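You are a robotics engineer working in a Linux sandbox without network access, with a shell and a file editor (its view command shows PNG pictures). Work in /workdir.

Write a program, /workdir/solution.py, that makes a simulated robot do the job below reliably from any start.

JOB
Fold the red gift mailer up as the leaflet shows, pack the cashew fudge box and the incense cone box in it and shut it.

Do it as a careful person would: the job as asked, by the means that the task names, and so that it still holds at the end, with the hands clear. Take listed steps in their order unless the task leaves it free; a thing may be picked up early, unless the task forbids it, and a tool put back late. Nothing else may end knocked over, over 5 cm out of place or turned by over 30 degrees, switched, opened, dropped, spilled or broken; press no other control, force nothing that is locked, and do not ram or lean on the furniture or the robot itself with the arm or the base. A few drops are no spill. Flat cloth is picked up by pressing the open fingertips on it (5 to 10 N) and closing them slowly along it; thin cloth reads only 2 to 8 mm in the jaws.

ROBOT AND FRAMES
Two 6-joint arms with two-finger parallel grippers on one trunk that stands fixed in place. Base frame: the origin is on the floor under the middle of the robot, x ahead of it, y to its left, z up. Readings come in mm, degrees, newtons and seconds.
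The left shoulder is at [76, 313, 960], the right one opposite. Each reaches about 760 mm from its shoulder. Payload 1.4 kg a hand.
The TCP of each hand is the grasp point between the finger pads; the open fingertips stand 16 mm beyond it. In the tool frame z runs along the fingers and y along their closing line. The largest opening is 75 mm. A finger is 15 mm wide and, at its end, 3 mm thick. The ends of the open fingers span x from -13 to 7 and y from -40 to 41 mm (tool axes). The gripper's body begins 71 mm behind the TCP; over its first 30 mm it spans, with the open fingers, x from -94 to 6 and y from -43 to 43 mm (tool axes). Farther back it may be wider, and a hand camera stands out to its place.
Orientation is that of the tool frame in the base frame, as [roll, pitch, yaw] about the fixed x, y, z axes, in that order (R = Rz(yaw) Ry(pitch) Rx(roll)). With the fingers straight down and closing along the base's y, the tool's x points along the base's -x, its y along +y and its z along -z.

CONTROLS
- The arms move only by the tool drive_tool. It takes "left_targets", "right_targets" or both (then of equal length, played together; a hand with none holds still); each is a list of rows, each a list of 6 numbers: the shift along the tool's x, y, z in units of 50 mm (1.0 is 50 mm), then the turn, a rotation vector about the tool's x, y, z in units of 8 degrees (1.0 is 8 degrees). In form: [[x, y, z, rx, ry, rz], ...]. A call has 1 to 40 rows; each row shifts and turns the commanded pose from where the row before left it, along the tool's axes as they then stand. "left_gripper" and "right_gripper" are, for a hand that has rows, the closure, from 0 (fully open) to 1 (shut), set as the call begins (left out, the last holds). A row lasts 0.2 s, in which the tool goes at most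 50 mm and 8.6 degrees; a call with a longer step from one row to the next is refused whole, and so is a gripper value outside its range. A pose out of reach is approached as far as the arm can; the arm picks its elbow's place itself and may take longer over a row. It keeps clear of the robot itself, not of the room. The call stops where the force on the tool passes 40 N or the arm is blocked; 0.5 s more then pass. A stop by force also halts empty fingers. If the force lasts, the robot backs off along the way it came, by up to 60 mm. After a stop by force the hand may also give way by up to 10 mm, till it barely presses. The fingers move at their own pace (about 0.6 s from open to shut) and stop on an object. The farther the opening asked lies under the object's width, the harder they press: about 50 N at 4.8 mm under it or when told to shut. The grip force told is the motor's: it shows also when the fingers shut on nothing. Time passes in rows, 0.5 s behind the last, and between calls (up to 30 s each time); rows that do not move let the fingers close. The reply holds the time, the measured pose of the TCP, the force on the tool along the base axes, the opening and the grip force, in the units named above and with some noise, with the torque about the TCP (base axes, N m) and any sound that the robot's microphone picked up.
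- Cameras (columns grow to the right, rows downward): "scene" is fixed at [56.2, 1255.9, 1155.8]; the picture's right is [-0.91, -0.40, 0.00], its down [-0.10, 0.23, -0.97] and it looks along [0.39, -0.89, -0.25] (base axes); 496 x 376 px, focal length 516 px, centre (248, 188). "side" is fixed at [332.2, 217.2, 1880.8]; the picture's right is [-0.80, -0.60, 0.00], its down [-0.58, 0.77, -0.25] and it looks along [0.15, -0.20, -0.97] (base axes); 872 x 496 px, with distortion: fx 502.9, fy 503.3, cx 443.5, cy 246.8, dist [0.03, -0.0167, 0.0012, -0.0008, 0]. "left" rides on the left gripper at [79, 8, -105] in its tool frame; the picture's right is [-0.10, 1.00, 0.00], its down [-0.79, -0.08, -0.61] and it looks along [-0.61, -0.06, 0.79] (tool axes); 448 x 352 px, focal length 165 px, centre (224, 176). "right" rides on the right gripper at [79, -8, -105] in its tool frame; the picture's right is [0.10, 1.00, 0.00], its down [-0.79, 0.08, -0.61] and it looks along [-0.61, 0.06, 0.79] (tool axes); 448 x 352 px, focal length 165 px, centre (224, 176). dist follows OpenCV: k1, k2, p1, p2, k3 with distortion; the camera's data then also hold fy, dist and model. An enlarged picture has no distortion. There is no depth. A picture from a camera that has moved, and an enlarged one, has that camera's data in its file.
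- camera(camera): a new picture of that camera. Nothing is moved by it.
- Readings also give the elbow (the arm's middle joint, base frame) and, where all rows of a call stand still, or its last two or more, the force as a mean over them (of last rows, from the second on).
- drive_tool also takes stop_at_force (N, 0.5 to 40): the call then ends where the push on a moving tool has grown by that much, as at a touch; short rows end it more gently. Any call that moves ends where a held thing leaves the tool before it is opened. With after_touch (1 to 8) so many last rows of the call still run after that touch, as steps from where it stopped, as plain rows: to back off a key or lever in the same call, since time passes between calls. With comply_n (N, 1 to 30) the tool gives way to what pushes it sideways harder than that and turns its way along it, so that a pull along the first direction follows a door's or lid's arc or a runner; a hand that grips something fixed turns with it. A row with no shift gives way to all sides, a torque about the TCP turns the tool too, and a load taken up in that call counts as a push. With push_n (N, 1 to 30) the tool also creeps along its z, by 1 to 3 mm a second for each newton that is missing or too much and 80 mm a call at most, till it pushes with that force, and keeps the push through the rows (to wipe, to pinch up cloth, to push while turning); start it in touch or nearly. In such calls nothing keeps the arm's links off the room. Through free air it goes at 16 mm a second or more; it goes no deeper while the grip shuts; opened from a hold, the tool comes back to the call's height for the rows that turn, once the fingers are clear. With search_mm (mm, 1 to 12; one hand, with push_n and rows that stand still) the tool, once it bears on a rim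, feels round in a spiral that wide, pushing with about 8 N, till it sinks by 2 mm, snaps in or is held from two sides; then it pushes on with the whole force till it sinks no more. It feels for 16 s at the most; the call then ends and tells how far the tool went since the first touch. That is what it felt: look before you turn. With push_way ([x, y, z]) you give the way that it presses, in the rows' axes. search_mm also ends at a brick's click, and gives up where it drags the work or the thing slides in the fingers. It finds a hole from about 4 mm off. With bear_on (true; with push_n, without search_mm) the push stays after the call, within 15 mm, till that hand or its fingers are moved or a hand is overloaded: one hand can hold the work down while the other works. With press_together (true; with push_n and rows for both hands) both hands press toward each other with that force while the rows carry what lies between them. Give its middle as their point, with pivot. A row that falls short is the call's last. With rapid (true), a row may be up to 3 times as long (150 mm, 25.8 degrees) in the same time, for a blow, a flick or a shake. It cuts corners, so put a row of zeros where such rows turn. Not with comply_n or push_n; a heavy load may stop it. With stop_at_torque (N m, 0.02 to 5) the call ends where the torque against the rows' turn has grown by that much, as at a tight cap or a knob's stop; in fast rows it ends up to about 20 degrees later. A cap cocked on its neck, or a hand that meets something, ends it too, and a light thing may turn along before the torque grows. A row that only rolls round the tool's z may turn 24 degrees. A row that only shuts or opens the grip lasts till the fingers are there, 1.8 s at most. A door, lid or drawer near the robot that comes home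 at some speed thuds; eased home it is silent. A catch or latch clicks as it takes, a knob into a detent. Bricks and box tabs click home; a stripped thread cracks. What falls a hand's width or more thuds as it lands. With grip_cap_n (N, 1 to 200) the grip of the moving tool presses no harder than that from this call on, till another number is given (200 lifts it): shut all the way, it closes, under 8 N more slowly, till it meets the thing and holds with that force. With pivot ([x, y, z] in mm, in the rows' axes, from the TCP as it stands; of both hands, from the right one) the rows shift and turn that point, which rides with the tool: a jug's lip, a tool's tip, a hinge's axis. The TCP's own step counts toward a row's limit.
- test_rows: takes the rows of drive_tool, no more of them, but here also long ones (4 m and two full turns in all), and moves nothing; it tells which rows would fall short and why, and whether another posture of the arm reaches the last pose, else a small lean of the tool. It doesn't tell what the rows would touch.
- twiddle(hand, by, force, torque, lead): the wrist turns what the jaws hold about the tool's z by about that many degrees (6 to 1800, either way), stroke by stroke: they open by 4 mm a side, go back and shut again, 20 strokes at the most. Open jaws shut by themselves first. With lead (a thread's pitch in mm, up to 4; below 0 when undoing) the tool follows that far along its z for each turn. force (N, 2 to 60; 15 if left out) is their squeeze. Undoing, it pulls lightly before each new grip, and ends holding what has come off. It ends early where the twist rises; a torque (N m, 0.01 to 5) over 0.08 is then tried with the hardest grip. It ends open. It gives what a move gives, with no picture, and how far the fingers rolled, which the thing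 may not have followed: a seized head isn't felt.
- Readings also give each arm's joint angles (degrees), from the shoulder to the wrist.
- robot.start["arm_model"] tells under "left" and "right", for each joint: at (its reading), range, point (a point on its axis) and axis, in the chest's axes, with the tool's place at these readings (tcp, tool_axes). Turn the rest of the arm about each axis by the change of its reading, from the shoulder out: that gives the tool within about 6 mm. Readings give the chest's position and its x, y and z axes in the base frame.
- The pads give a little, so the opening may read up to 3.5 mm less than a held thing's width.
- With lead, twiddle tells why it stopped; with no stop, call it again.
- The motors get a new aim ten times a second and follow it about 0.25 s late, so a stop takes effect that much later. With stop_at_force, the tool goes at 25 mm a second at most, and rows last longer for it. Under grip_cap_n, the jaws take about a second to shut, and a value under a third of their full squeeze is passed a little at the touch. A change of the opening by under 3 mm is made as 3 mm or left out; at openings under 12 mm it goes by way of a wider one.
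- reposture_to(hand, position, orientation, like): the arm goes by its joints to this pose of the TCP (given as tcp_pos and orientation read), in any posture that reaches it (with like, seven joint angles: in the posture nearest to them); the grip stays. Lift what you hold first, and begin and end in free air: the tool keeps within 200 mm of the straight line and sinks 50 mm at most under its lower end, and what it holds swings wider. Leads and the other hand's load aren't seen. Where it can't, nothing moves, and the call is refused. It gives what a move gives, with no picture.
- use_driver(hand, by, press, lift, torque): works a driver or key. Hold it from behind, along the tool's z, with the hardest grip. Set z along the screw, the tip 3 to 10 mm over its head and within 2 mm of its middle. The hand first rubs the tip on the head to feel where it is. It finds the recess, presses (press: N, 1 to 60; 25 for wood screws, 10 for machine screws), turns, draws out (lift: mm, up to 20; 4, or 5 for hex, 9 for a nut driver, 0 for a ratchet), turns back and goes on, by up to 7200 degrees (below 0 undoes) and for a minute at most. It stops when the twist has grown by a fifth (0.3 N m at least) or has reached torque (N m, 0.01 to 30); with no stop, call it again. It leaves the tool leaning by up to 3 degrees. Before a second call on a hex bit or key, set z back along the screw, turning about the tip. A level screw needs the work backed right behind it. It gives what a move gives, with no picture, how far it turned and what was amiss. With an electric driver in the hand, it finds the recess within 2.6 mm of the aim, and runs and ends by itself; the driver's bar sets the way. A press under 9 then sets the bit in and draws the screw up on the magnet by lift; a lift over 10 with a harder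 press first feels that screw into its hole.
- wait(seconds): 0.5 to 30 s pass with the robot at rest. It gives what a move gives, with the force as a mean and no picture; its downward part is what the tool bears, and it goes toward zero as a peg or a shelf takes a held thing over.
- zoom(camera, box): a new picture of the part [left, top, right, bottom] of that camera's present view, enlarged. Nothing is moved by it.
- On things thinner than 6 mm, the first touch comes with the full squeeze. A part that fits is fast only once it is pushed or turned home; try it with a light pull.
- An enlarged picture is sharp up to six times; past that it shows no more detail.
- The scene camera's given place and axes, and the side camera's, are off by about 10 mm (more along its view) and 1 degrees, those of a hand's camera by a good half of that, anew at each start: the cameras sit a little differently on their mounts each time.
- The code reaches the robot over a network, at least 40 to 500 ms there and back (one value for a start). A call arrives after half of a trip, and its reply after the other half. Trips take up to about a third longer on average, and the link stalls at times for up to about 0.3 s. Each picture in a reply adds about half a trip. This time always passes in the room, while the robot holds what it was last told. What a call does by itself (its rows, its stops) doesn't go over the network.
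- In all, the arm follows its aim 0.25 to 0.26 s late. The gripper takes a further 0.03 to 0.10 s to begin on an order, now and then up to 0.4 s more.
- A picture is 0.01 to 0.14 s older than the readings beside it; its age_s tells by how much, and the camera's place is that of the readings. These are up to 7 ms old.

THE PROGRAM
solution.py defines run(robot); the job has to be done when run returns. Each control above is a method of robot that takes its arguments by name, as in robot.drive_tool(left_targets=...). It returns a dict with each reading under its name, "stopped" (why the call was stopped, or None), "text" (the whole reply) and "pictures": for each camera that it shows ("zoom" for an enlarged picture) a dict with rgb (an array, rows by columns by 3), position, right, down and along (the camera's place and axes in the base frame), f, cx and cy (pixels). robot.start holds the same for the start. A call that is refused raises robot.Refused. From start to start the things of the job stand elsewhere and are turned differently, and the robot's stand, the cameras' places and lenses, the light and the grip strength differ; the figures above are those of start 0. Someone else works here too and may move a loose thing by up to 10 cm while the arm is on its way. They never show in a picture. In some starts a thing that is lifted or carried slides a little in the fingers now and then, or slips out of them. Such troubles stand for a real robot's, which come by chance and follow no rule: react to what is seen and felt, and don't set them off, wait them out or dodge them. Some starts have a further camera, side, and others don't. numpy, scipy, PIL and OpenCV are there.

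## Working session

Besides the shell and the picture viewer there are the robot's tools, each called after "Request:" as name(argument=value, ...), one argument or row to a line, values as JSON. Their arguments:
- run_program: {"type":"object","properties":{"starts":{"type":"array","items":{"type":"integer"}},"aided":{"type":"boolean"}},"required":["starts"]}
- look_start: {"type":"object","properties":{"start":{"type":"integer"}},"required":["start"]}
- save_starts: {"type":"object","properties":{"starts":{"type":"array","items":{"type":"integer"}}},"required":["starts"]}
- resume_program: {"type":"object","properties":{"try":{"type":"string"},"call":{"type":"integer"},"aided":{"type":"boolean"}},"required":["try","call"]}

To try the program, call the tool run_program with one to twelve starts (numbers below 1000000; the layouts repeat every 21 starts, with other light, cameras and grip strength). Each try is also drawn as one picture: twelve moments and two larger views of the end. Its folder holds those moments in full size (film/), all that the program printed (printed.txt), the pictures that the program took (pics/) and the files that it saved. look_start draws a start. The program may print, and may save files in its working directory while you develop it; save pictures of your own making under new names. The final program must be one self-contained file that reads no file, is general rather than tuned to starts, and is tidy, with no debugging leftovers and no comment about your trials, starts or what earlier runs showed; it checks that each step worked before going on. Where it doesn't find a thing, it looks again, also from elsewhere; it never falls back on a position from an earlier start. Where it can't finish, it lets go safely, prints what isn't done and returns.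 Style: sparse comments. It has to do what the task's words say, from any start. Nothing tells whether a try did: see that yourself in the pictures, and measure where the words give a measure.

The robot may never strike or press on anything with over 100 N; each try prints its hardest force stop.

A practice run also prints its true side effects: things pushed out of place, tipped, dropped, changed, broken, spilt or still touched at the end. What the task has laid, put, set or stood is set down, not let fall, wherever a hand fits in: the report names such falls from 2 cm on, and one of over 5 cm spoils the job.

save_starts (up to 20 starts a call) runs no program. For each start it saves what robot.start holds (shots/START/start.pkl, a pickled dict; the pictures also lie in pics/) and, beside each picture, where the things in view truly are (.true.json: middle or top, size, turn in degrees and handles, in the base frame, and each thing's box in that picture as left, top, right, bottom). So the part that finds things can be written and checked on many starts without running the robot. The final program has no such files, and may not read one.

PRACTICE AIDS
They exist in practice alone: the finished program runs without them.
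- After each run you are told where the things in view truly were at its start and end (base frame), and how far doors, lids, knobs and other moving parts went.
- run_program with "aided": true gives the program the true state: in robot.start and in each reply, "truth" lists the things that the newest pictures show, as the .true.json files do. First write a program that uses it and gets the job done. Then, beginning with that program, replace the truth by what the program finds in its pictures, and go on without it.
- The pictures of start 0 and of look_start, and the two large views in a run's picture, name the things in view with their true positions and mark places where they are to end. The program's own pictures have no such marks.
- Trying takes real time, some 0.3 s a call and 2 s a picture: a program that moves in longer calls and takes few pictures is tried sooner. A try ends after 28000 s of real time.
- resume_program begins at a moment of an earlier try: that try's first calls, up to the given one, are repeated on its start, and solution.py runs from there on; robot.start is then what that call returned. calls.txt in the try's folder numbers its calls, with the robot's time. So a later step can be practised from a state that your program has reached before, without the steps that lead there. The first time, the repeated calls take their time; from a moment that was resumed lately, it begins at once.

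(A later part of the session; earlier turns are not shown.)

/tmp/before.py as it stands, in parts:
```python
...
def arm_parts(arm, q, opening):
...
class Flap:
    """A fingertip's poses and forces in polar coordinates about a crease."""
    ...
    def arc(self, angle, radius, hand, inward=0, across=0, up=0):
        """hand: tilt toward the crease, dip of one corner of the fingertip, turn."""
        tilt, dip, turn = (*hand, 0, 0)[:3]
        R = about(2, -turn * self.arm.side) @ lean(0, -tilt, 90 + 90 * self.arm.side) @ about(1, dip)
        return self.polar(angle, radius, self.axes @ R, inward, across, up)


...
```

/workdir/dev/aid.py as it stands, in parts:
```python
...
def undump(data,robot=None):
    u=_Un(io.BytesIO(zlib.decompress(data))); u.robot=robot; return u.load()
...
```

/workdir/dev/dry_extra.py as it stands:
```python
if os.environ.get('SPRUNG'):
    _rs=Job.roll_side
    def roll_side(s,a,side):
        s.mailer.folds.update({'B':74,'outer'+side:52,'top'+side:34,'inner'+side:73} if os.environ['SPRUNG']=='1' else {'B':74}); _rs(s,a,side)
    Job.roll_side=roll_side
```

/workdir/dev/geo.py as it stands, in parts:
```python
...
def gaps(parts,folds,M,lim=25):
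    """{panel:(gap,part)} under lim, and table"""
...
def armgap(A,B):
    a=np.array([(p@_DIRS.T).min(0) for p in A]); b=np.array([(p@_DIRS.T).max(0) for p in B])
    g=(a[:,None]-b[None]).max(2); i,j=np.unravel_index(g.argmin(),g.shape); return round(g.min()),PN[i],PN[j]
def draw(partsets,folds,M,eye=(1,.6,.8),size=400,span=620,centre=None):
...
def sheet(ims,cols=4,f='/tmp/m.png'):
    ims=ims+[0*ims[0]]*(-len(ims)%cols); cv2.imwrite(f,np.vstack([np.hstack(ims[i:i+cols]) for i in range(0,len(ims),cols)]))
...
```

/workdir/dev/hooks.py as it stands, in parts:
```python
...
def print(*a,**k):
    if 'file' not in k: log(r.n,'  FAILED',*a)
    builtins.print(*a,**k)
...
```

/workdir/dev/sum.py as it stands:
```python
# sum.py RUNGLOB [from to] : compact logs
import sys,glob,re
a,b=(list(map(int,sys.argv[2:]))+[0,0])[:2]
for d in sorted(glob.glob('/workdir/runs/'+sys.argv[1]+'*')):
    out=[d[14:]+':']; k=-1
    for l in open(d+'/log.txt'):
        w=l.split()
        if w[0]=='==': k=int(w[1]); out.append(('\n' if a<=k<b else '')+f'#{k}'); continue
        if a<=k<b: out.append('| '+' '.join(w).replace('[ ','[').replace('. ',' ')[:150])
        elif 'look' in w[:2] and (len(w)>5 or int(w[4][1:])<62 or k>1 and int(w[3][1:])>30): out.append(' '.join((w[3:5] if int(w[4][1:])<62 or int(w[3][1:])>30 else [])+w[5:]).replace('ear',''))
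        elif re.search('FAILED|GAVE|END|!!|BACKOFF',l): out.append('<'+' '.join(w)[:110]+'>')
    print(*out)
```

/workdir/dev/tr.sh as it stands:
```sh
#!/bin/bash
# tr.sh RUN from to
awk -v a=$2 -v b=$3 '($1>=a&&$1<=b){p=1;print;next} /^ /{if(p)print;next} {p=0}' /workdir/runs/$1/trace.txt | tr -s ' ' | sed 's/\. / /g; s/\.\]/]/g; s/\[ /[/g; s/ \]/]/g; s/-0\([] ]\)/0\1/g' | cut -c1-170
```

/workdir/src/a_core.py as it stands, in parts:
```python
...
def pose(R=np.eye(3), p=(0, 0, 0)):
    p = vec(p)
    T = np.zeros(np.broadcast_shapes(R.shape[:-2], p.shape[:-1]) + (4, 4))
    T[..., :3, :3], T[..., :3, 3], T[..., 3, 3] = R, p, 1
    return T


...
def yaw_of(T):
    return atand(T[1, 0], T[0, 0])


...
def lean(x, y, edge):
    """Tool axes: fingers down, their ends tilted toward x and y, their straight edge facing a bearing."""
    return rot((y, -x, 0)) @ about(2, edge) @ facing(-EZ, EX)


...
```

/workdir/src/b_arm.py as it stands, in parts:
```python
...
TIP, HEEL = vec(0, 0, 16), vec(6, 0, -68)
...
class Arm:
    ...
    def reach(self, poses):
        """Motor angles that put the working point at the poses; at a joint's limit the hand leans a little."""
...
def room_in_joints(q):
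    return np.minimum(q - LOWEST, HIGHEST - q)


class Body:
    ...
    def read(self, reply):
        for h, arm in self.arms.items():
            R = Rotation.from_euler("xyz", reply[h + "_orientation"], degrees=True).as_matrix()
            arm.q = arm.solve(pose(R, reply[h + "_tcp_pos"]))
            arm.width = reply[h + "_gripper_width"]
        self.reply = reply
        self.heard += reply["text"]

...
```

Request:
run_program(
  starts=[751,754],
  aided=true,
)

```text
start 751: the program ran to its end; ended at 787 s after 433 calls; force stops 0; side effects: none; picture: runs/098_start751/film.png
truly, at the start (base frame, mm): red gift mailer middle [459.0, 224.0, 741.0], turned -81.0 degrees; cashew fudge box middle [342.0, -142.0, 753.0], turned -123.0 degrees; red gift mailer inside top [463.0, 225.0, 743.0], turned -81.0 degrees; incense cone box middle [421.0, -190.0, 752.0], turned -118.0 degrees; red gift mailer front wall middle [368.0, 210.0, 741.0], turned to 0.0 degrees (shut 90.0, open 0.0); gold gift tray middle [380.0, -165.0, 746.0], turned -121.0 degrees; red gift mailer left front ear middle [349.0, 336.0, 741.0], turned to -0.0 degrees (shut 90.0, open 0.0); red gift mailer right front ear middle [388.0, 84.0, 741.0], turned to -0.0 degrees (shut 90.0, open 0.0); red gift mailer left outer wall middle [439.0, 358.0, 741.0], turned to 0.0 degrees (shut 90.0, open 0.0); red gift mailer left wall top middle [433.0, 392.0, 741.0], turned to 0.0 degrees (shut 90.0, open 0.0); red gift mailer right inner wall middle [491.0, 23.0, 741.0], turned to 0.0 degrees (shut 90.0, open 0.0); red gift mailer right wall top middle [486.0, 56.0, 741.0], turned to 0.0 degrees (shut 90.0, open 0.0); red gift mailer right outer wall middle [480.0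, 91.0, 741.0], turned to 0.0 degrees (shut 90.0, open 0.0); red gift mailer left inner wall middle [428.0, 426.0, 741.0], turned to 0.0 degrees (shut 90.0, open 0.0); red gift mailer back wall middle [552.0, 239.0, 741.0], turned to -0.0 degrees (shut 90.0, open 0.0); red gift mailer left back ear middle [530.0, 364.0, 741.0], turned to 0.0 degrees (shut 90.0, open 0.0)
truly, at the end (base frame, mm): red gift mailer middle [409.0, 198.0, 741.0], turned -92.0 degrees; cashew fudge box middle [431.0, 187.0, 752.0], turned -92.0 degrees; red gift mailer inside top [413.0, 198.0, 743.0], turned -92.0 degrees; incense cone box middle [421.0, -190.0, 752.0], turned -118.0 degrees; red gift mailer front wall middle [348.0, 200.0, 773.0], turned to 90.7 degrees (shut 90.0, open 0.0); red gift mailer right wall top middle [406.0, 98.0, 805.0], turned to 90.4 degrees (shut 90.0, open 0.0); red gift mailer right front ear middle [372.0, 99.0, 771.0], turned to 89.6 degrees (shut 90.0, open 0.0); red gift mailer right inner wall middle [406.0, 101.0, 773.0], turned to 89.0 degrees (shut 90.0, open 0.0); red gift mailer right outer wall middle [406.0, 94.0, 773.0], turned to 89.6 degrees (shut 90.0, open 0.0); red gift mailer lid middle [472.0, 196.0, 864.0], turned to 0.3 degrees (shut 90.0, open 0.0); red gift mailer right lid wing middle [468.0, 80.0, 865.0], turned to 0.0 degrees (shut 90.0, open 0.0); red gift mailer right back ear middle [440.0, 97.0, 772.0], turned to 89.5 degrees (shut 90.0, open 0.0); red gift mailer tuck flap middle [472.0, 196.0, 952.0], turned to -0.3 degrees (shut 90.0, open 0.0); red gift mailer left wall top middle [412.0, 298.0, 805.0], turned to 89.1 degrees (shut 90.0, open 0.0); red gift mailer back wall middle [471.0, 196.0, 773.0], turned to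 89.4 degrees (shut 90.0, open 0.0); red gift mailer left front ear middle [379.0, 299.0, 771.0], turned to 89.6 degrees (shut 90.0, open 0.0)
truly, parts that move: red gift mailer front wall turns from 90 (shut) to 0 (open) degrees: 0 at the start, 0 to 152.5 on the way, 90.7 at the end; red gift mailer left front ear turns from 90 (shut) to 0 (open) degrees: -0 at the start, -40.3 to 169.1 on the way, 89.6 at the end; red gift mailer right front ear turns from 90 (shut) to 0 (open) degrees: -0 at the start, -40.3 to 162.4 on the way, 89.6 at the end; red gift mailer left outer wall turns from 90 (shut) to 0 (open) degrees: 0 at the start, 0 to 90.4 on the way, 89.6 at the end; red gift mailer left wall top turns from 90 (shut) to 0 (open) degrees: 0 at the start, 0 to 99.3 on the way, 89.1 at the end; red gift mailer right inner wall turns from 90 (shut) to 0 (open) degrees: 0 at the start, 0 to 110.2 on the way, 89 at the end; red gift mailer right wall top turns from 90 (shut) to 0 (open) degrees: 0 at the start, 0 to 99.5 on the way, 90.4 at the end; red gift mailer right outer wall turns from 90 (shut) to 0 (open) degrees: 0 at the start, 0 to 90.4 on the way, 89.6 at the end

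start 754: the program ran to its end; ended at 962 s after 448 calls; force stops 0; side effects: none; picture: runs/098_start754/film.png
truly, at the start (base frame, mm): red gift mailer middle [457.0, 232.0, 741.0], turned -95.0 degrees; cashew fudge box middle [426.0, -187.0, 753.0], turned 12.0 degrees; red gift mailer inside top [461.0, 232.0, 743.0], turned -95.0 degrees; incense cone box middle [404.0, -97.0, 752.0], turned 17.0 degrees; red gift mailer front wall middle [365.0, 240.0, 741.0], turned to 0.0 degrees (shut 90.0, open 0.0); red gift mailer right front ear middle [356.0, 113.0, 741.0], turned to -0.0 degrees (shut 90.0, open 0.0); red gift mailer left front ear middle [377.0, 367.0, 741.0], turned to -0.0 degrees (shut 90.0, open 0.0); red gift mailer right outer wall middle [446.0, 98.0, 741.0], turned to 0.0 degrees (shut 90.0, open 0.0); red gift mailer left outer wall middle [469.0, 367.0, 741.0], turned to 0.0 degrees (shut 90.0, open 0.0); red gift mailer right wall top middle [443.0, 63.0, 741.0], turned to 0.0 degrees (shut 90.0, open 0.0); red gift mailer left wall top middle [471.0, 401.0, 741.0], turned to 0.0 degrees (shut 90.0, open 0.0); red gift mailer back wall middle [550.0, 224.0, 741.0], turned to -0.0 degrees (shut 90.0, open 0.0); red gift mailer right inner wall middle [441.0, 29.0, 741.0], turned to 0.0 degrees (shut 90.0, open 0.0); red gift mailer right back ear middle [538.0, 98.0, 741.0], turned to 0.0 degrees (shut 90.0, open 0.0); red gift mailer left inner wall middle [474.0, 436.0, 741.0], turned to 0.0 degrees (shut 90.0, open 0.0); red gift mailer left back ear middle [559.0, 351.0, 741.0], turned to 0.0 degrees (shut 90.0, open 0.0)
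truly, at the end (base frame, mm): red gift mailer middle [375.0, 203.0, 741.0], turned -90.0 degrees; cashew fudge box middle [399.0, 191.0, 752.0], turned 91.0 degrees; red gift mailer inside top [379.0, 203.0, 743.0], turned -90.0 degrees; incense cone box middle [404.0, -97.0, 752.0], turned 17.0 degrees; red gift mailer front wall middle [314.0, 202.0, 773.0], turned to 90.4 degrees (shut 90.0, open 0.0); red gift mailer right wall top middle [376.0, 102.0, 804.0], turned to 90.8 degrees (shut 90.0, open 0.0); red gift mailer right front ear middle [342.0, 102.0, 771.0], turned to 89.5 degrees (shut 90.0, open 0.0); red gift mailer right inner wall middle [376.0, 106.0, 773.0], turned to 88.5 degrees (shut 90.0, open 0.0); red gift mailer right outer wall middle [376.0, 99.0, 773.0], turned to 89.6 degrees (shut 90.0, open 0.0); red gift mailer lid middle [440.0, 203.0, 864.0], turned to -1.5 degrees (shut 90.0, open 0.0); red gift mailer right lid wing middle [440.0, 87.0, 865.0], turned to 0.1 degrees (shut 90.0, open 0.0); red gift mailer right back ear middle [410.0, 103.0, 772.0], turned to 89.5 degrees (shut 90.0, open 0.0); red gift mailer left wall top middle [375.0, 303.0, 805.0], turned to 90.3 degrees (shut 90.0, open 0.0); red gift mailer tuck flap middle [447.0, 203.0, 952.0], turned to -7.8 degrees (shut 90.0, open 0.0); red gift mailer back wall middle [437.0, 203.0, 773.0], turned to 89.3 degrees (shut 90.0, open 0.0); red gift mailer left front ear middle [341.0, 303.0, 771.0], turned to 89.5 degrees (shut 90.0, open 0.0)
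truly, parts that move: red gift mailer front wall turns from 90 (shut) to 0 (open) degrees: 0 at the start, 0 to 155.1 on the way, 90.4 at the end; red gift mailer right front ear turns from 90 (shut) to 0 (open) degrees: -0 at the start, -60.1 to 166.6 on the way, 89.5 at the end; red gift mailer left front ear turns from 90 (shut) to 0 (open) degrees: -0 at the start, -60.1 to 167.7 on the way, 89.5 at the end; red gift mailer right outer wall turns from 90 (shut) to 0 (open) degrees: 0 at the start, 0 to 90.4 on the way, 89.6 at the end; red gift mailer left outer wall turns from 90 (shut) to 0 (open) degrees: 0 at the start, 0 to 90.4 on the way, 89.6 at the end; red gift mailer right wall top turns from 90 (shut) to 0 (open) degrees: 0 at the start, 0 to 98.4 on the way, 90.8 at the end; red gift mailer left wall top turns from 90 (shut) to 0 (open) degrees: 0 at the start, 0 to 99.1 on the way, 90.3 at the end; red gift mailer back wall turns from 90 (shut) to 0 (open) degrees: -0 at the start, -0 to 163.5 on the way, 89.3 at the end
stand the front wall up: an arm stopped in row 15 (left hand): the arm was blocked (forearm on something outside); the commanded pose is now the measured one
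```

```bash
cd /workdir && python3 dev/sum.py 098_start751 13 15 | cut -c1-1500; python3 dev/sum.py 098_start754 4 6 | cut -c1-1500; grep -h " z " runs/098*/log.txt; sh dev/tr.sh 098_start751 400 433 | cut -c1-120; for f in runs/09[3568]_*/log.txt; do awk '/== 14/,/== 16/' $f | grep look | grep -o " q[0-9]*" | tr -d ' q' | sort -n | head -1; done | sort -n | tr '\n' ' '
```

```text
098_start751: #0 #1 #2 F=17 #3 B=23 #4 B=93 BL=-33 BR=-33 #5 F=90 FL=-21 FR=-21 #6 F=88 B=80 BR=82 #7 F=88 B=81 FR=86 #8 F=90 B=83 BL=82 #9 F=90 B=83 FL=88 #10 F=89 B=83 outerR=41 #11 <!! 333 ['heard: click, click']> d3 q61 F=89 B=88 outerR=90 topR=90 innerR=89 VIS B:83/88 FR:80/90 BR:78/90 #12 VIS B:83/88 VIS B:83/88 F=91 B=88 outerL=40 VIS off8 
#13 | !! 390 ['heard: click, click'] | 404 look 401,201,-92 d7 q68 F=91 B=86 outerL=90 topL=89 innerL=90 VIS earFL:80/90 earBL:79/90 topL:117/89 innerL:68/90 
#14 | 410 box c err -1,3,0 | 412 box c err -2,0,1 | 423 look 402,201,-92 d1 q62 | 433 box c err -1,4,1 in 12,21,-0 z12 t0 | END 15 433 1345s
098_start754: #0 #1 #2 F=18 #3 VIS off9 B=24 
#4 | 139 look 438,179,-7 d5 q87 | 143 read 106/59.6 [-0.5 2.3] | 144 read 119/58.3 [0 1.5] | 145 read 130/57.5 [-1.5 4.2] | 149 read 144/56.2 [-5.8 16.3] | 150 read 148/55.7 [-5.8 22.7] | 151 read 159/55.1 [-1.7 25.9] | 152 read 164/54.3 [0.8 30.4] | 159 look 438,184,-7 d6 q84 B=98 earBL=-41 earBR=-41 
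#5 | 166 look 434,181,-7 d5 q89 VIS off8 | !! 167 ['the left forearm leant on something, up to 35 N', 'hardest press of base, trunk or arm so far: 35 N', 'stopped in row 15 (left hand): the arm | !! 168 ['the left forearm leant on something, up to 9 N', 'hardest press of base, trunk or arm so far: 35 N'] | !! 169 ['the left forearm leant on something, up to 8 N', 'hardest press of base, trunk or arm so far: 35 N'] | 169 FAILED stand the front wall up: an arm stopped in row 15 (left hand): the arm was blocked (forearm on something outside); the commanded pose is no | 169 BACKOFF | !! 170 ['the left forearm leant on something, up to 8 N', 'hardest press of base, trunk or arm so far: 35 N'] | !! 171 ['the left forearm leant on something, up to 4 N', 'hardest press of base, trunk or arm so far: 35 N'] | !! 172 ['hardest press of base, trunk or arm so far: 35 N'] | !! 173 ['hardest press of base, trunk or arm so far: 35 N'] | !! 174 ['hardest press of base, trunk or arm so far: 35 N'] | !! 175 ['hardest press of base, trunk or arm so far: 35 N'] | !! 176 ['hardest press of base, trunk or arm so far: 35 N'] | !! 177 ['hardest press of base, trunk or arm so far: 35 N'] | 181 look 438,182,-7 d5 q80 F=17 earFL=0 earFR=0 | !! 182 ['hardest press of base, trunk or arm so far: 35 N'] | !! 183 ['hardest press of base, trunk or arm so far: 35 N'] | 187 look 434,182,-7 d4 q85 | !! 188 ['hardest press of base, trunk or arm so far: 35 N'] | !! 189 ['hardest press of base, trunk or arm so far:
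[450.1 225.8] -81.0  z 737.0426104218309 off [-8.9  1.8] edge 240 ['scene', 'side']
[479.3 226.7] -95.3  z 732.8875964661245 off [22.3 -5.3] edge 267.5 ['scene', 'side']
400 13 roll_side l [-128 -35 115] [-129 -34 116] [0 0 0] [0 0 -1] 36.3 0.0
405 14 clamp r [46 -61 40] [50 -62 42] [0 0 0] [-2 1 -4] 2.3 59.4
406 14 unclamp r [46 -61 40] [50 -62 42] [0 0 0] [-3 1 -4] 40.3 0.0
407 14 let_go r [72 -61 89] [70 -60 89] [0 0 0] [-1 0 -1] 40.3 0.0
408 14 park l [-177 -166 285] [-177 -168 285] [0 0 0] [0 0 -2] 74.9 0.1
409 14 park r [506 -126 292] [504 -126 294] [0 0 0] [0 0 -1] 74.9 0.2
411 14 travel r [340 -54 55] [342 -54 56] [0 0 0] [-1 1 -2] 74.9 0.0
413 14 pack r [338 -56 35] [341 -56 37] [0 0 0] [-2 1 -4] 74.9 0.0
414 14 pack r [338 -56 35] [339 -56 36] [0 0 0] [-2 1 -4] 74.9 0.1
415 14 pack r [338 -56 10] [339 -61 10] [0 0 0] [-1 1 -2] 74.9 0.0
416 14 pack r [338 -56 10] [338 -55 11] [0 0 0] [-1 1 -3] 74.9 0.1
417 14 pack r [338 -56 10] [337 -53 11] [0 0 0] [-1 1 -2] 50.5 10.6
418 14 carry_out r [338 -56 55] [339 -56 54] [0 0 0] [0 0 0] 50.5 10.4
419 14 travel r [34 -41 110] [41 -44 103] [0 0 0] [0 -1 3] 50.5 10.6
424 14 pack r [4 21 28] [10 16 20] [0 0 0] [-1 1 0] 50.5 10.6
425 14 pack r [4 21 28] [6 19 24] [0 0 0] [-1 1 0] 50.5 10.2
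426 14 pack r [4 21 28] [4 21 26] [0 0 0] [-1 1 0] 50.5 10.3
427 14 pack r [4 21 28] [4 21 26] [0 0 0] [-1 1 0] 50.5 10.1
428 14 pack r [4 23 20] [6 19 18] [0 0 -3] [-1 1 -4] 50.5 10.1
429 14 set_down r [6 19 21] [5 20 21] [0 0 0] [0 0 0] 50.5 10.5
430 14 pack r [6 19 21] [3 20 25] [0 0 0] [0 0 0] 57.8 0.1
431 14 pack r [34 -41 110] [37 -41 107] [0 0 0] [0 0 1] 57.4 0.0
432 14 travel r [35 -72 120] [34 -72 120] [0 0 0] [0 0 1] 74.6 0.2
57 62 68 68 69 69 70 70 71 71 71 71 72 72 72 73 73 74 75 75 76 76 76 77 77 77 77 77 77 77 77 77 77 78 79 80 84 
```

```bash
cd /workdir && grep -l "leant" runs/08[1-6]_*/log.txt runs/09*/log.txt; grep -h "!!" runs/09[356]*/log.txt | sed 's/.*\[//; s/[0-9]\+/N/g' | sort | uniq -c | sort -rn | cut -c1-200 | head -14; sh dev/tr.sh 098_start754 160 194 | cut -c1-110; cat dev/dry.py; grep -ho "B=[0-9]* earBL" runs/08[56]*/log.txt runs/09[356]*/log.txt | grep -v "B=8" | sort | uniq -c
```

```text
runs/098_start754/log.txt
     70 'heard: click, click']
     34 'stopped in row N (left hand): the held thing left the tool; the commanded pose is now the measured one']
     11 'stopped in row N (right hand): the held thing left the tool; the commanded pose is now the measured one']
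      5 "right hand out of reach, approached as far as the arm can: row N (row N: the arm can't take that pose from this posture; short by N.N mm and N.N degrees)"]
      2 'stopped in row N (right hand): the force on the tool passed its limit at N N (the readings are from after the stop); the commanded pose is now the measured one']
160 5 travel r [-25 -146 72] [-23 -148 72] [0 0 0] [0 1 0] 0.0 37.5
162 5 travel l [-62 -20 70] [-65 -20 69] [0 0 0] [0 0 1] 0.0 40.5
170 5 back_off l [-54 -14 18] [-54 -15 19] [0 0 0] [0 0 0] 0.0 41.0
171 5 back_off l [-61 -14 47] [-64 -14 47] [0 0 0] [0 0 0] 0.0 40.4
172 5 back_off l [-68 -14 96] [-67 -15 96] [0 0 0] [0 0 0] 0.0 40.7
173 5 park l [-162 97 298] [-163 96 300] [0 0 0] [0 0 -2] 74.9 0.2
174 5 back_off r [-18 -145 73] [-18 -145 73] [0 0 0] [0 0 0] 0.0 36.7
175 5 back_off r [-18 -166 94] [-16 -165 94] [0 0 0] [0 -1 0] 0.0 37.1
176 5 back_off r [-18 -187 136] [-18 -186 135] [0 0 0] [0 -1 1] 0.0 36.9
177 5 park r [-90 -504 299] [-91 -502 299] [0 0 0] [0 0 -1] 74.9 0.1
182 5 travel r [-25 -146 72] [-25 -147 72] [0 0 0] [0 0 1] 0.0 38.8
183 5 travel l [-62 -20 70] [-63 -21 70] [0 0 0] [0 0 0] 0.0 36.2
188 5 press_on l [-62 12 4] [-68 10 5] [0 -2 -20] [0 -1 -22] 0.0 36.8
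189 5 raise_front r [-25 -142 1] [-27 -145 3] [0 0 -3] [1 2 -4] 0.0 38.9
190 5 raise_front r [-25 -119 12] [-24 -121 13] [0 0 0] [0 1 -1] 0.0 39.1
191 5 raise_front r [-25 -111 11] [-34 -117 7] [0 0 0] [1 2 0] 0.0 38.3
192 5 crank r [-25 -104 24] [-31 -105 29] [0 2.1 4] [1 4 2] 0.0 38.5
193 5 crank r [-25 -95 36] [-31 -97 37] [0 2.8 2.7] [1 5 0] 0.0 39.0
194 5 crank r [-25 -83 45] [-30 -91 36] [0 3.7 1.8] [0 6 1] 0.0 38.7
# dry.py layouts... [-v] : ideal robot, no physics; per step joint room and gaps. SHOW=step draws that step
import os,sys,pickle,traceback,glob,json,time
exec(compile(''.join(open(f).read() for f in sorted(glob.glob('/workdir/src/*.py'))),'solution','exec')); exec(open('/workdir/dev/geo.py').read())
V='-v' in sys.argv; IMS=[]; SHOW=eval(os.environ.get('SHOW','-1')); exec(os.environ.get('SET',''))
class Fake:
    class Refused(Exception): pass
    def __getattr__(s,n): return lambda **k:dict(s.start,text='clock',stopped=None)
MOV={1:[],2:['F','earF'],3:['B','earB','lid','wing','tuck'],4:['B','earB','lid','wing','tuck'],5:['F','earF'],6:['earBR'],7:['earFR'],8:['earBL'],9:['earFL'],12:['outerL','topL','innerL'],10:['outerR','topR','innerR'],11:['outerR','topR','innerR','earFR','earBR'],13:['outerL','topL','innerL','earFL','earBL'],16:['wingL'],17:['wingR'],18:['tuck'],19:['tuck','lid','wing']}
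def drive(s,arm,plan=(),rest=0,**o):
    plans={arm:list(plan)}
    n=max(len(p) for p in plans.values()); w=[f.name for f in traceback.extract_stack()[::-1] if f.filename=='solution' and f.name not in('move','swing','track','pursue','follow','go')][0]; S['t']+=.2*(n+rest)+.8; S['n']+=1
    def note(k,v): S[k]=min(S.get(k,(999,)),v+(w,))
    for i in range(n):
        for a,p in plans.items():
            if p: a.q,a.force=p[min(i,len(p)-1)]; a.goal=a.sent=a.q; m=np.minimum(a.q-LOWEST,HIGHEST-a.q); note('room',(round(m.min()),a.name[0]+str(m.argmin()+1)))
        if i%3==0 or i==n-1:
            P=[arm_parts(x,x.q,x.opening) for x in s.arms.values()]; Q=P[a.side<0]; note('arms',armgap(*P)); note('beam',armgap(Q[:-1],[block((-75,156),(-400,400),(830,895))])[:2])
            note('table',min((round(p[:,2].min()-740),k) for k,p in zip(PN,Q) if k not in('f0','f1')))
            for k,(g,part) in gaps([p+1000*(x in('f0','f1')) for x,p in zip(PN,Q)],J.mailer.folds,J.mailer.place,12).items():
                if k!='table' and w!='tow' and not k.startswith(tuple(MOV.get(K,[]))): note('card',(g,a.name[0]+part,k))
    for a in plans:
        a.width=W if o.get('grip_cap_n')==12 or len(a.load) else max(a.opening,2.5); note('lag',(-round(abs(a.command(a.q,a.force)-a.q).max()),a.name[0]))
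    s.heard+='click'
    if K==SHOW: IMS.append(draw([arm_parts(x,x.q,x.opening) for x in s.arms.values()],J.mailer.folds,J.mailer.place,eye=eval(os.environ.get('EYE','(1,.1,.35)')),size=320))
Body.drive=drive
def look(s,*k):
    S['looks']+=1
    if PERT and sys._getframe(1).f_code.co_name in('tow','slide_blank'): s.mailer.place=s.mailer.place@flat_pose(*RNG.normal(size=3)*(4,4,1.5))
Bench.look=look; PERT=int(os.environ.get('PERT',0))
def find_box(v,name,m,inside=False):
    global W
    W=GOODS[name][1]
    if name in IN: return m.place@shift(8,27 if name==FIRST else -25,3)
    return flat_pose(*T[name]['centre'][:2],T[name]['yaw'],743)
take_view=lambda *a:0; _sd=Job.set_down; Job.set_down=lambda s,n,a:(_sd(s,n,a),IN.add(n))
_bh=Job.best_hold; _pick=Job.pick
def pick(s,n,p):
    c,t,h=_bh(s,n,p,s.mailer)
    if V or c>130: print(lay,'pick cost %.0f tilt %.0f'%(c,np.degrees(np.arccos(-h[2,2]))),s.mailer.place[:2,3].round(),round(yaw_of(s.mailer.place)))
    return _pick(s,n,p)
Job.pick=pick; FROM=int(os.environ.get('FROM',1))
exec(open('/workdir/dev/dry_extra.py').read())
for lay in [int(a) for a in sys.argv[1:] if a.isdigit()]:
    Fake.start=pickle.load(open(f'/workdir/shots/{lay}/start.pkl','rb')); J=Job(Fake()); T={}
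    for f in glob.glob(f'/workdir/shots/{lay}/pics/*.true.json'): T|={t['name']:t for t in json.load(open(f))['things']}
    t=T['red gift mailer']; J.mailer=Mailer(flat_pose(*t['centre'][:2],t['yaw'],740)); J.table=Table([View(Fake.start['pictures']['side'])],J.mailer); J.table.edge={1:332,0:295,5:298}.get(lay%21,245)
    J.table.taken[:,:110]=0; J.table.mark_tray(*[vec(T[n]['centre']) for n in GOODS]); tot=0
    for a in J.body.arms.values(): a.q=a.goal=a.sent=PARK; a.adrift=False
    RNG=np.random.default_rng(PERT+100*lay); IN=set()
    for a in J.body.arms.values(): a.error=ERROR_MEAN+bool(PERT)*.7*ERROR_SPREAD*RNG.normal(size=30)
    for K,(title,step,*d) in list(enumerate(J.steps()))[1:int(os.environ.get('STOP',99))]:
        S=dict(t=0,n=0,looks=0)
        if K<FROM:
            J.mailer.folds.update(d[0] if d else {}); J.mailer=J.mailer.bent(**({"B":90,"F":90} if K>12 else {})); J.mailer.place=J.table.spot(J.mailer,FOR_WALLS if K<6 else FOR_ROLLING); IN|={FIRST} if K==14 else set(); J.laid={FIRST:shift(0,27,0)[:3,3]+CORNERS*GOODS[FIRST]}; continue
        try: step(0); J.mailer.folds.update(d[0] if d else {})
        except Failed as e: print(lay,K,'FAILED',e,[f'{f.name}:{f.lineno}' for f in traceback.extract_tb(sys.exc_info()[2])][1:]); break
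        bad={k:v for k,v in S.items() if isinstance(v,tuple) and v[0]<dict(room=0,arms=10,beam=8,table=6,card=-9,lag=-17)[k]}; tot+=S['t']
        if V or bad: print(lay,K,title,J.mailer.place[:2,3].round(),*(['%ds %dc %dl'%(S['t'],S['n'],S['looks'])] if V else []),*[f'{k}={v}'.replace("'",'').replace(' ','') for k,v in bad.items()])
    if V: print(lay,'total %ds'%tot)
if IMS: sheet(IMS[::len(IMS)//15+1],5)
      1 B=72 earBL
      1 B=91 earBL
      2 B=92 earBL
      4 B=93 earBL
     12 B=94 earBL
     25 B=95 earBL
     12 B=96 earBL
      2 B=97 earBL
```

```bash
cd /workdir && sed -n 1,51p dev/geo.py | cut -c1-220; cat > /tmp/g.py <<'E'
exec(open('/workdir/dev/lib.py').read())
class Fake: start=None
def job(p): return undump(open(sorted(glob.glob('/workdir/runs/'+p))[-1],'rb').read(),Fake())
if __name__=='__main__':
  ims=[]
  for d in sorted(glob.glob('/workdir/runs/09[568]_*')):
    J=job(d[14:]+'/ck_5_*'); a=J.left; a.opening=0; a.point=TIP; m=J.mailer
    q=a.reach([m.place@pose(lean(11,5,180),(-62,12,4))])[0]; P=arm_parts(a,q,0)
    g=gaps(P[8:],m.folds,m.place,60); print(d[-3:],m.place[:2,3].round(),round(yaw_of(m.place)),'B',round(m.folds['B']),round(m.folds['lid']),{k:v for k,v in gaps(P,m.folds,m.place,60).items() if k in('tuck','lid','B','wingL')})
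  for e in ((1,.1,.35),(-1,0,.1),(0,-1,.2),(0,.1,1)): ims.append(draw([P],m.folds,m.place,eye=e,size=330))
  sheet(ims,4)
E
python3 /tmp/g.py | cut -c1-150
```

```text
from scipy.spatial import ConvexHull
import pickle
np.set_printoptions(precision=1, suppress=True, linewidth=220)
def arms():
    st=pickle.load(open('/workdir/shots/0/start.pkl','rb'))
    class X: start=st
    return list(Body(X).arms.values())
def _dots():
    D={}
    for k,(_,_,_,o) in PANELS.items():
        e=np.concatenate([np.linspace(a,b,int(norm(b-a)/2)+2)[:-1] for a,b in zip(o,np.roll(o,-1,0))])
        g=[(x,y,0) for x in np.arange(o[:,0].min()+2,o[:,0].max(),4) for y in np.arange(o[:,1].min()+2,o[:,1].max(),4) if cv2.pointPolygonTest(np.float32(o[:,:2]),(x,y),False)>0]
        D[k]=np.r_[e,vec(g)]
    return D
DOTS=_dots()
PN=['f0','f1','f2','f3']*2+['plate','lump','stalk','cam','motor','j5','link4','j4','fore','upper']
def gaps(parts,folds,M,lim=25):
    """{panel:(gap,part)} under lim, and table"""
    Ps=panel_poses(folds,M); out={}
    W={k:carry(Ps[k],d) for k,d in DOTS.items()}
    for n,p in zip(PN,parts):
        t=p[:,2].min()-M[2,3]
        if t<out.get('table',(lim,))[0]: out['table']=(round(t),n)
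        lo,hi=p.min(0)-lim,p.max(0)+lim; E=None
        for k,w in W.items():
            w=w[((w>lo)&(w<hi)).all(1)]
            if not len(w): continue
            if E is None: E=np.unique(ConvexHull(p).equations.round(4),axis=0)
            g=(w@E[:,:3].T+E[:,3]).max(1).min()-1.5
            if g<out.get(k,(lim,))[0]: out[k]=(round(g),n)
    return out
_DIRS=unit(np.random.default_rng(0).normal(size=(1500,3)))
def armgap(A,B):
    a=np.array([(p@_DIRS.T).min(0) for p in A]); b=np.array([(p@_DIRS.T).max(0) for p in B])
    g=(a[:,None]-b[None]).max(2); i,j=np.unravel_index(g.argmin(),g.shape); return round(g.min()),PN[i],PN[j]
def draw(partsets,folds,M,eye=(1,.6,.8),size=400,span=620,centre=None):
    R=facing(-vec(eye),np.cross(-vec(eye),(0,0,1)) if abs(eye[2])<50 else (0,-1,0)); c=M[:3,3]+(0,0,90) if centre is None else centre
    im=np.full((size,size,3),235,'u1'); zb=np.full((size,size),1e9); yy,xx=np.mgrid[:size,:size]
    def face(p,col):
        d=(p-c)@R*size/span; d[:,:2]+=size/2; n=unit(np.cross(d,np.roll(d,-1,0)).sum(0))
        if abs(n[2])<.02: n[2]=.02
        m=np.zeros((size,size),'u1'); cv2.fillPoly(m,[np.int32(d[:,:2]*8)],1,shift=3)
        if len(p)>3: cv2.polylines(m,[np.int32(d[:,:2]*8)],True,2,shift=3)
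        I=np.nonzero(m); z=np.clip(d[0,2]-((xx[I]-d[0,0])*n[0]+(yy[I]-d[0,1])*n[1])/n[2],d[:,2].min(),d[:,2].max()); ok=z<zb[I]; I=(I[0][ok],I[1][ok])
        zb[I]=z[ok]; im[I]=vec(col)*(.45+.55*abs(n@unit((.4,.5,.8))))*np.where(m[I]==2,.4,1)[:,None]
    Ps=panel_poses(folds,M)
    for k,v in PANELS.items(): face(carry(Ps[k],v[3]),(70,70,240))
    for parts,col in zip(partsets,((220,160,90),(110,200,110))):
        for p in parts:
            for s in ConvexHull(p).simplices: face(p[s],col)
    return im
505 [428. 187.] 1 B 95 0 {'B': (13, 'plate'), 'lid': (4, 'plate'), 'wingL': (5, 'plate'), 'tuck': (0, 'j4')}
508 [447. 190.] -7 B 93 2 {'B': (13, 'plate'), 'lid': (5, 'plate'), 'wingL': (6, 'plate'), 'tuck': (5, 'j4')}
511 [433. 191.] -5 B 98 -1 {'B': (13, 'plate'), 'lid': (-1, 'plate'), 'wingL': (3, 'plate'), 'tuck': (-2, 'j4')}
512 [426. 186.] -7 B 97 -1 {'B': (13, 'plate'), 'lid': (1, 'plate'), 'wingL': (3, 'plate'), 'tuck': (3, 'j4')}
513 [425. 188.] -7 B 94 0 {'B': (13, 'plate'), 'lid': (5, 'plate'), 'wingL': (6, 'plate'), 'tuck': (1, 'j4')}
515 [431. 178.] -6 B 96 -1 {'B': (13, 'plate'), 'lid': (2, 'plate'), 'wingL': (3, 'plate'), 'tuck': (-1, 'j4')}
516 [434. 193.] -9 B 94 1 {'B': (13, 'plate'), 'lid': (4, 'plate'), 'wingL': (5, 'plate'), 'tuck': (-1, 'j4')}
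517 [428. 183.] -6 B 94 0 {'B': (13, 'plate'), 'lid': (6, 'plate'), 'wingL': (7, 'plate'), 'tuck': (5, 'j4')}
518 [430. 183.] -1 B 95 0 {'B': (13, 'plate'), 'lid': (4, 'plate'), 'wingL': (4, 'plate'), 'tuck': (-4, 'j4')}
521 [440. 191.] -2 B 95 0 {'B': (13, 'plate'), 'lid': (3, 'plate'), 'wingL': (4, 'plate'), 'tuck': (3, 'j4')}
522 [439. 182.] -8 B 94 0 {'B': (13, 'plate'), 'lid': (5, 'plate'), 'wingL': (6, 'plate'), 'tuck': (1, 'j4')}
523 [434. 185.] -11 B 97 -1 {'B': (13, 'plate'), 'lid': (1, 'plate'), 'wingL': (3, 'plate'), 'tuck': (-1, 'j4')}
630 [421. 183.] -7 B 92 0 {'B': (13, 'plate'), 'lid': (9, 'plate'), 'wingL': (9, 'plate'), 'tuck': (18, 'j4')}
631 [434. 190.] -2 B 95 1 {'B': (13, 'plate'), 'lid': (4, 'plate'), 'wingL': (5, 'plate'), 'tuck': (-1, 'j4')}
632 [439. 187.] -3 B 95 0 {'B': (13, 'plate'), 'lid': (4, 'plate'), 'wingL': (5, 'plate'), 'tuck': (-2, 'j4')}
634 [436. 192.] -4 B 95 0 {'B': (13, 'plate'), 'lid': (3, 'plate'), 'wingL': (4, 'plate'), 'tuck': (3, 'j4')}
635 [425. 192.] -11 B 97 -3 {'B': (13, 'plate'), 'lid': (2, 'plate'), 'wingL': (3, 'plate'), 'tuck': (6, 'j4')}
637 [438. 185.] -5 B 96 -1 {'B': (13, 'plate'), 'lid': (2, 'plate'), 'wingL': (3, 'plate'), 'tuck': (1, 'j4')}
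639 [427. 185.] -6 B 91 1 {'B': (13, 'plate'), 'lid': (9, 'plate'), 'wingL': (9, 'plate'), 'tuck': (9, 'j4')}
640 [438. 182.] -7 B 94 0 {'B': (13, 'plate'), 'lid': (6, 'plate'), 'wingL': (7, 'plate'), 'tuck': (4, 'j4')}
641 [429. 173.] -7 B 96 1 {'B': (13, 'plate'), 'lid': (2, 'plate'), 'wingL': (3, 'plate'), 'tuck': (-3, 'j4')}
644 [429. 183.] 0 B 95 0 {'B': (13, 'plate'), 'lid': (3, 'plate'), 'wingL': (4, 'plate'), 'tuck': (-7, 'j4')}
645 [441. 188.] -5 B 94 -1 {'B': (13, 'plate'), 'lid': (6, 'plate'), 'wingL': (7, 'plate'), 'tuck': (-2, 'j4')}
650 [431. 194.] -6 B 94 2 {'B': (13, 'plate'), 'lid': (5, 'plate'), 'wingL': (6, 'plate'), 'tuck': (0, 'j4')}
751 [436. 176.] -6 B 94 0 {'B': (13, 'plate'), 'lid': (6, 'plate'), 'wingL': (7, 'plate'), 'tuck': (13, 'j4')}
754 [438. 184.] -7 B 100 -2 {'B': (13, 'plate'), 'lid': (-5, 'plate'), 'wingL': (3, 'plate'), 'tuck': (-7, 'j4')}
```

View /tmp/m.png

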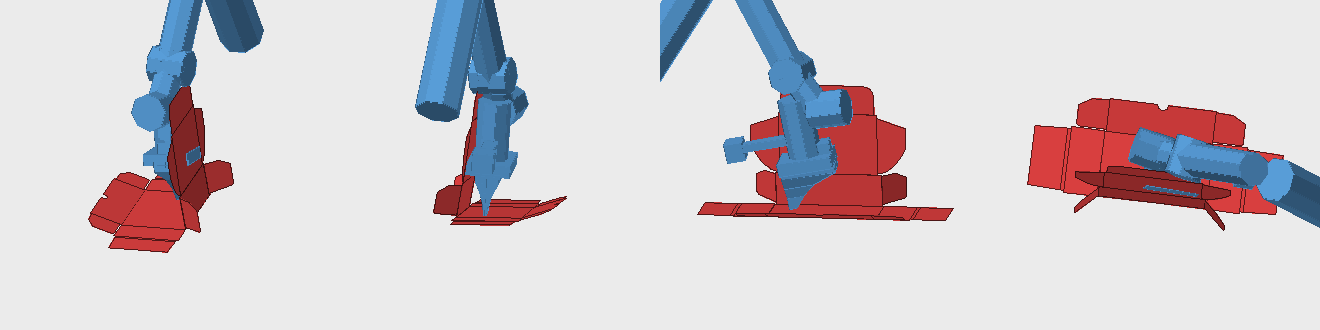

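```bash
cd /workdir && cat > /tmp/g2.py <<'E'
__name__='x'; exec(open('/tmp/g.py').read())
Js=[job(p+'/ck_5_*') for p in ('098_start754','096_start644','096_start630','095_start511')]
for u,v,lx,ly in [(-62,12,11,5),(-62,12,11,8),(-62,12,11,11),(-62,12,11,14),(-62,16,11,9),(-62,16,11,12),(-62,12,16,8),(-62,12,16,11),(-62,12,20,11),(-66,14,16,11),(-62,12,16,14)]:
  out=[]
  for J in Js:
    a,b=J.left,J.right; a.opening=b.opening=0; a.point=b.point=TIP; m=J.mailer
    q=a.reach([m.place@pose(lean(lx,ly,180),(u,v,4))])[0]; P=arm_parts(a,q,0); g=gaps(P,m.folds,m.place,60)
    flap=Flap(b,{},'F',-25); Q=b.reach([m.place@flap.arc(t,50,(51,-4))[0] for t in (100,118,136,145)])
    ag=min(armgap(P,arm_parts(b,x,0)) for x in Q)
    f=min(gaps(P[:10],m.folds|{'F':t},m.place,60).get(k,(99,)) for t in (90,100,110,120,130,140,150) for k in ('F','earFL'))
    out.append(f"lid{g['lid'][0]} tuck{g.get('tuck',(99,))[0]} arm{ag[0]} F{f[0]} r{room_in_joints(q).min():.0f}")
  print((u,v,lx,ly),' | '.join(out),ag[1:],f[1])
E
python3 /tmp/g2.py
```

```text
(-62, 12, 11, 5) lid-5 tuck-7 arm13 F5 r50 | lid3 tuck-7 arm13 F5 r49 | lid9 tuck18 arm13 F5 r45 | lid-1 tuck-2 arm11 F5 r47 ('plate', 'f2') f1
(-62, 12, 11, 8) lid0 tuck-3 arm8 F3 r51 | lid8 tuck-1 arm8 F3 r51 | lid12 tuck26 arm8 F3 r46 | lid4 tuck5 arm7 F3 r48 ('plate', 'f2') f1
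(-62, 12, 11, 11) lid5 tuck4 arm2 F1 r52 | lid11 tuck7 arm3 F1 r52 | lid15 tuck33 arm3 F1 r47 | lid8 tuck12 arm3 F1 r50 ('plate', 'f2') f1
(-62, 12, 11, 14) lid9 tuck11 arm-6 F-1 r53 | lid15 tuck14 arm-3 F-1 r54 | lid18 tuck41 arm-5 F-1 r48 | lid12 tuck19 arm-2 F-1 r51 ('plate', 'f2') f2
(-62, 16, 11, 9) lid-2 tuck-3 arm10 F6 r51 | lid5 tuck-1 arm10 F6 r51 | lid10 tuck25 arm10 F6 r46 | lid2 tuck4 arm9 F6 r48 ('plate', 'f2') f1
(-62, 16, 11, 12) lid2 tuck3 arm3 F4 r52 | lid9 tuck6 arm5 F4 r52 | lid13 tuck32 arm4 F4 r47 | lid6 tuck11 arm5 F4 r50 ('plate', 'f2') f1
(-62, 12, 16, 8) lid0 tuck-2 arm7 F2 r45 | lid7 tuck0 arm6 F2 r45 | lid12 tuck29 arm7 F2 r40 | lid4 tuck7 arm7 F2 r43 ('plate', 'plate') f1
(-62, 12, 16, 11) lid4 tuck7 arm3 F1 r46 | lid11 tuck7 arm2 F1 r46 | lid15 tuck37 arm3 F1 r41 | lid8 tuck15 arm2 F1 r44 ('plate', 'plate') f1
(-62, 12, 20, 11) lid4 tuck10 arm1 F0 r41 | lid11 tuck11 arm1 F0 r42 | lid15 tuck33 arm1 F0 r37 | lid8 tuck19 arm0 F0 r39 ('plate', 'plate') f1
(-66, 14, 16, 11) lid3 tuck6 arm4 F2 r45 | lid10 tuck7 arm4 F2 r45 | lid14 tuck37 arm4 F2 r40 | lid6 tuck15 arm4 F2 r43 ('plate', 'plate') f1
(-62, 12, 16, 14) lid8 tuck15 arm-2 F-1 r47 | lid15 tuck14 arm-1 F-1 r48 | lid18 tuck38 arm-2 F-1 r42 | lid12 tuck23 arm-2 F-1 r45 ('plate', 'plate') f1
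```

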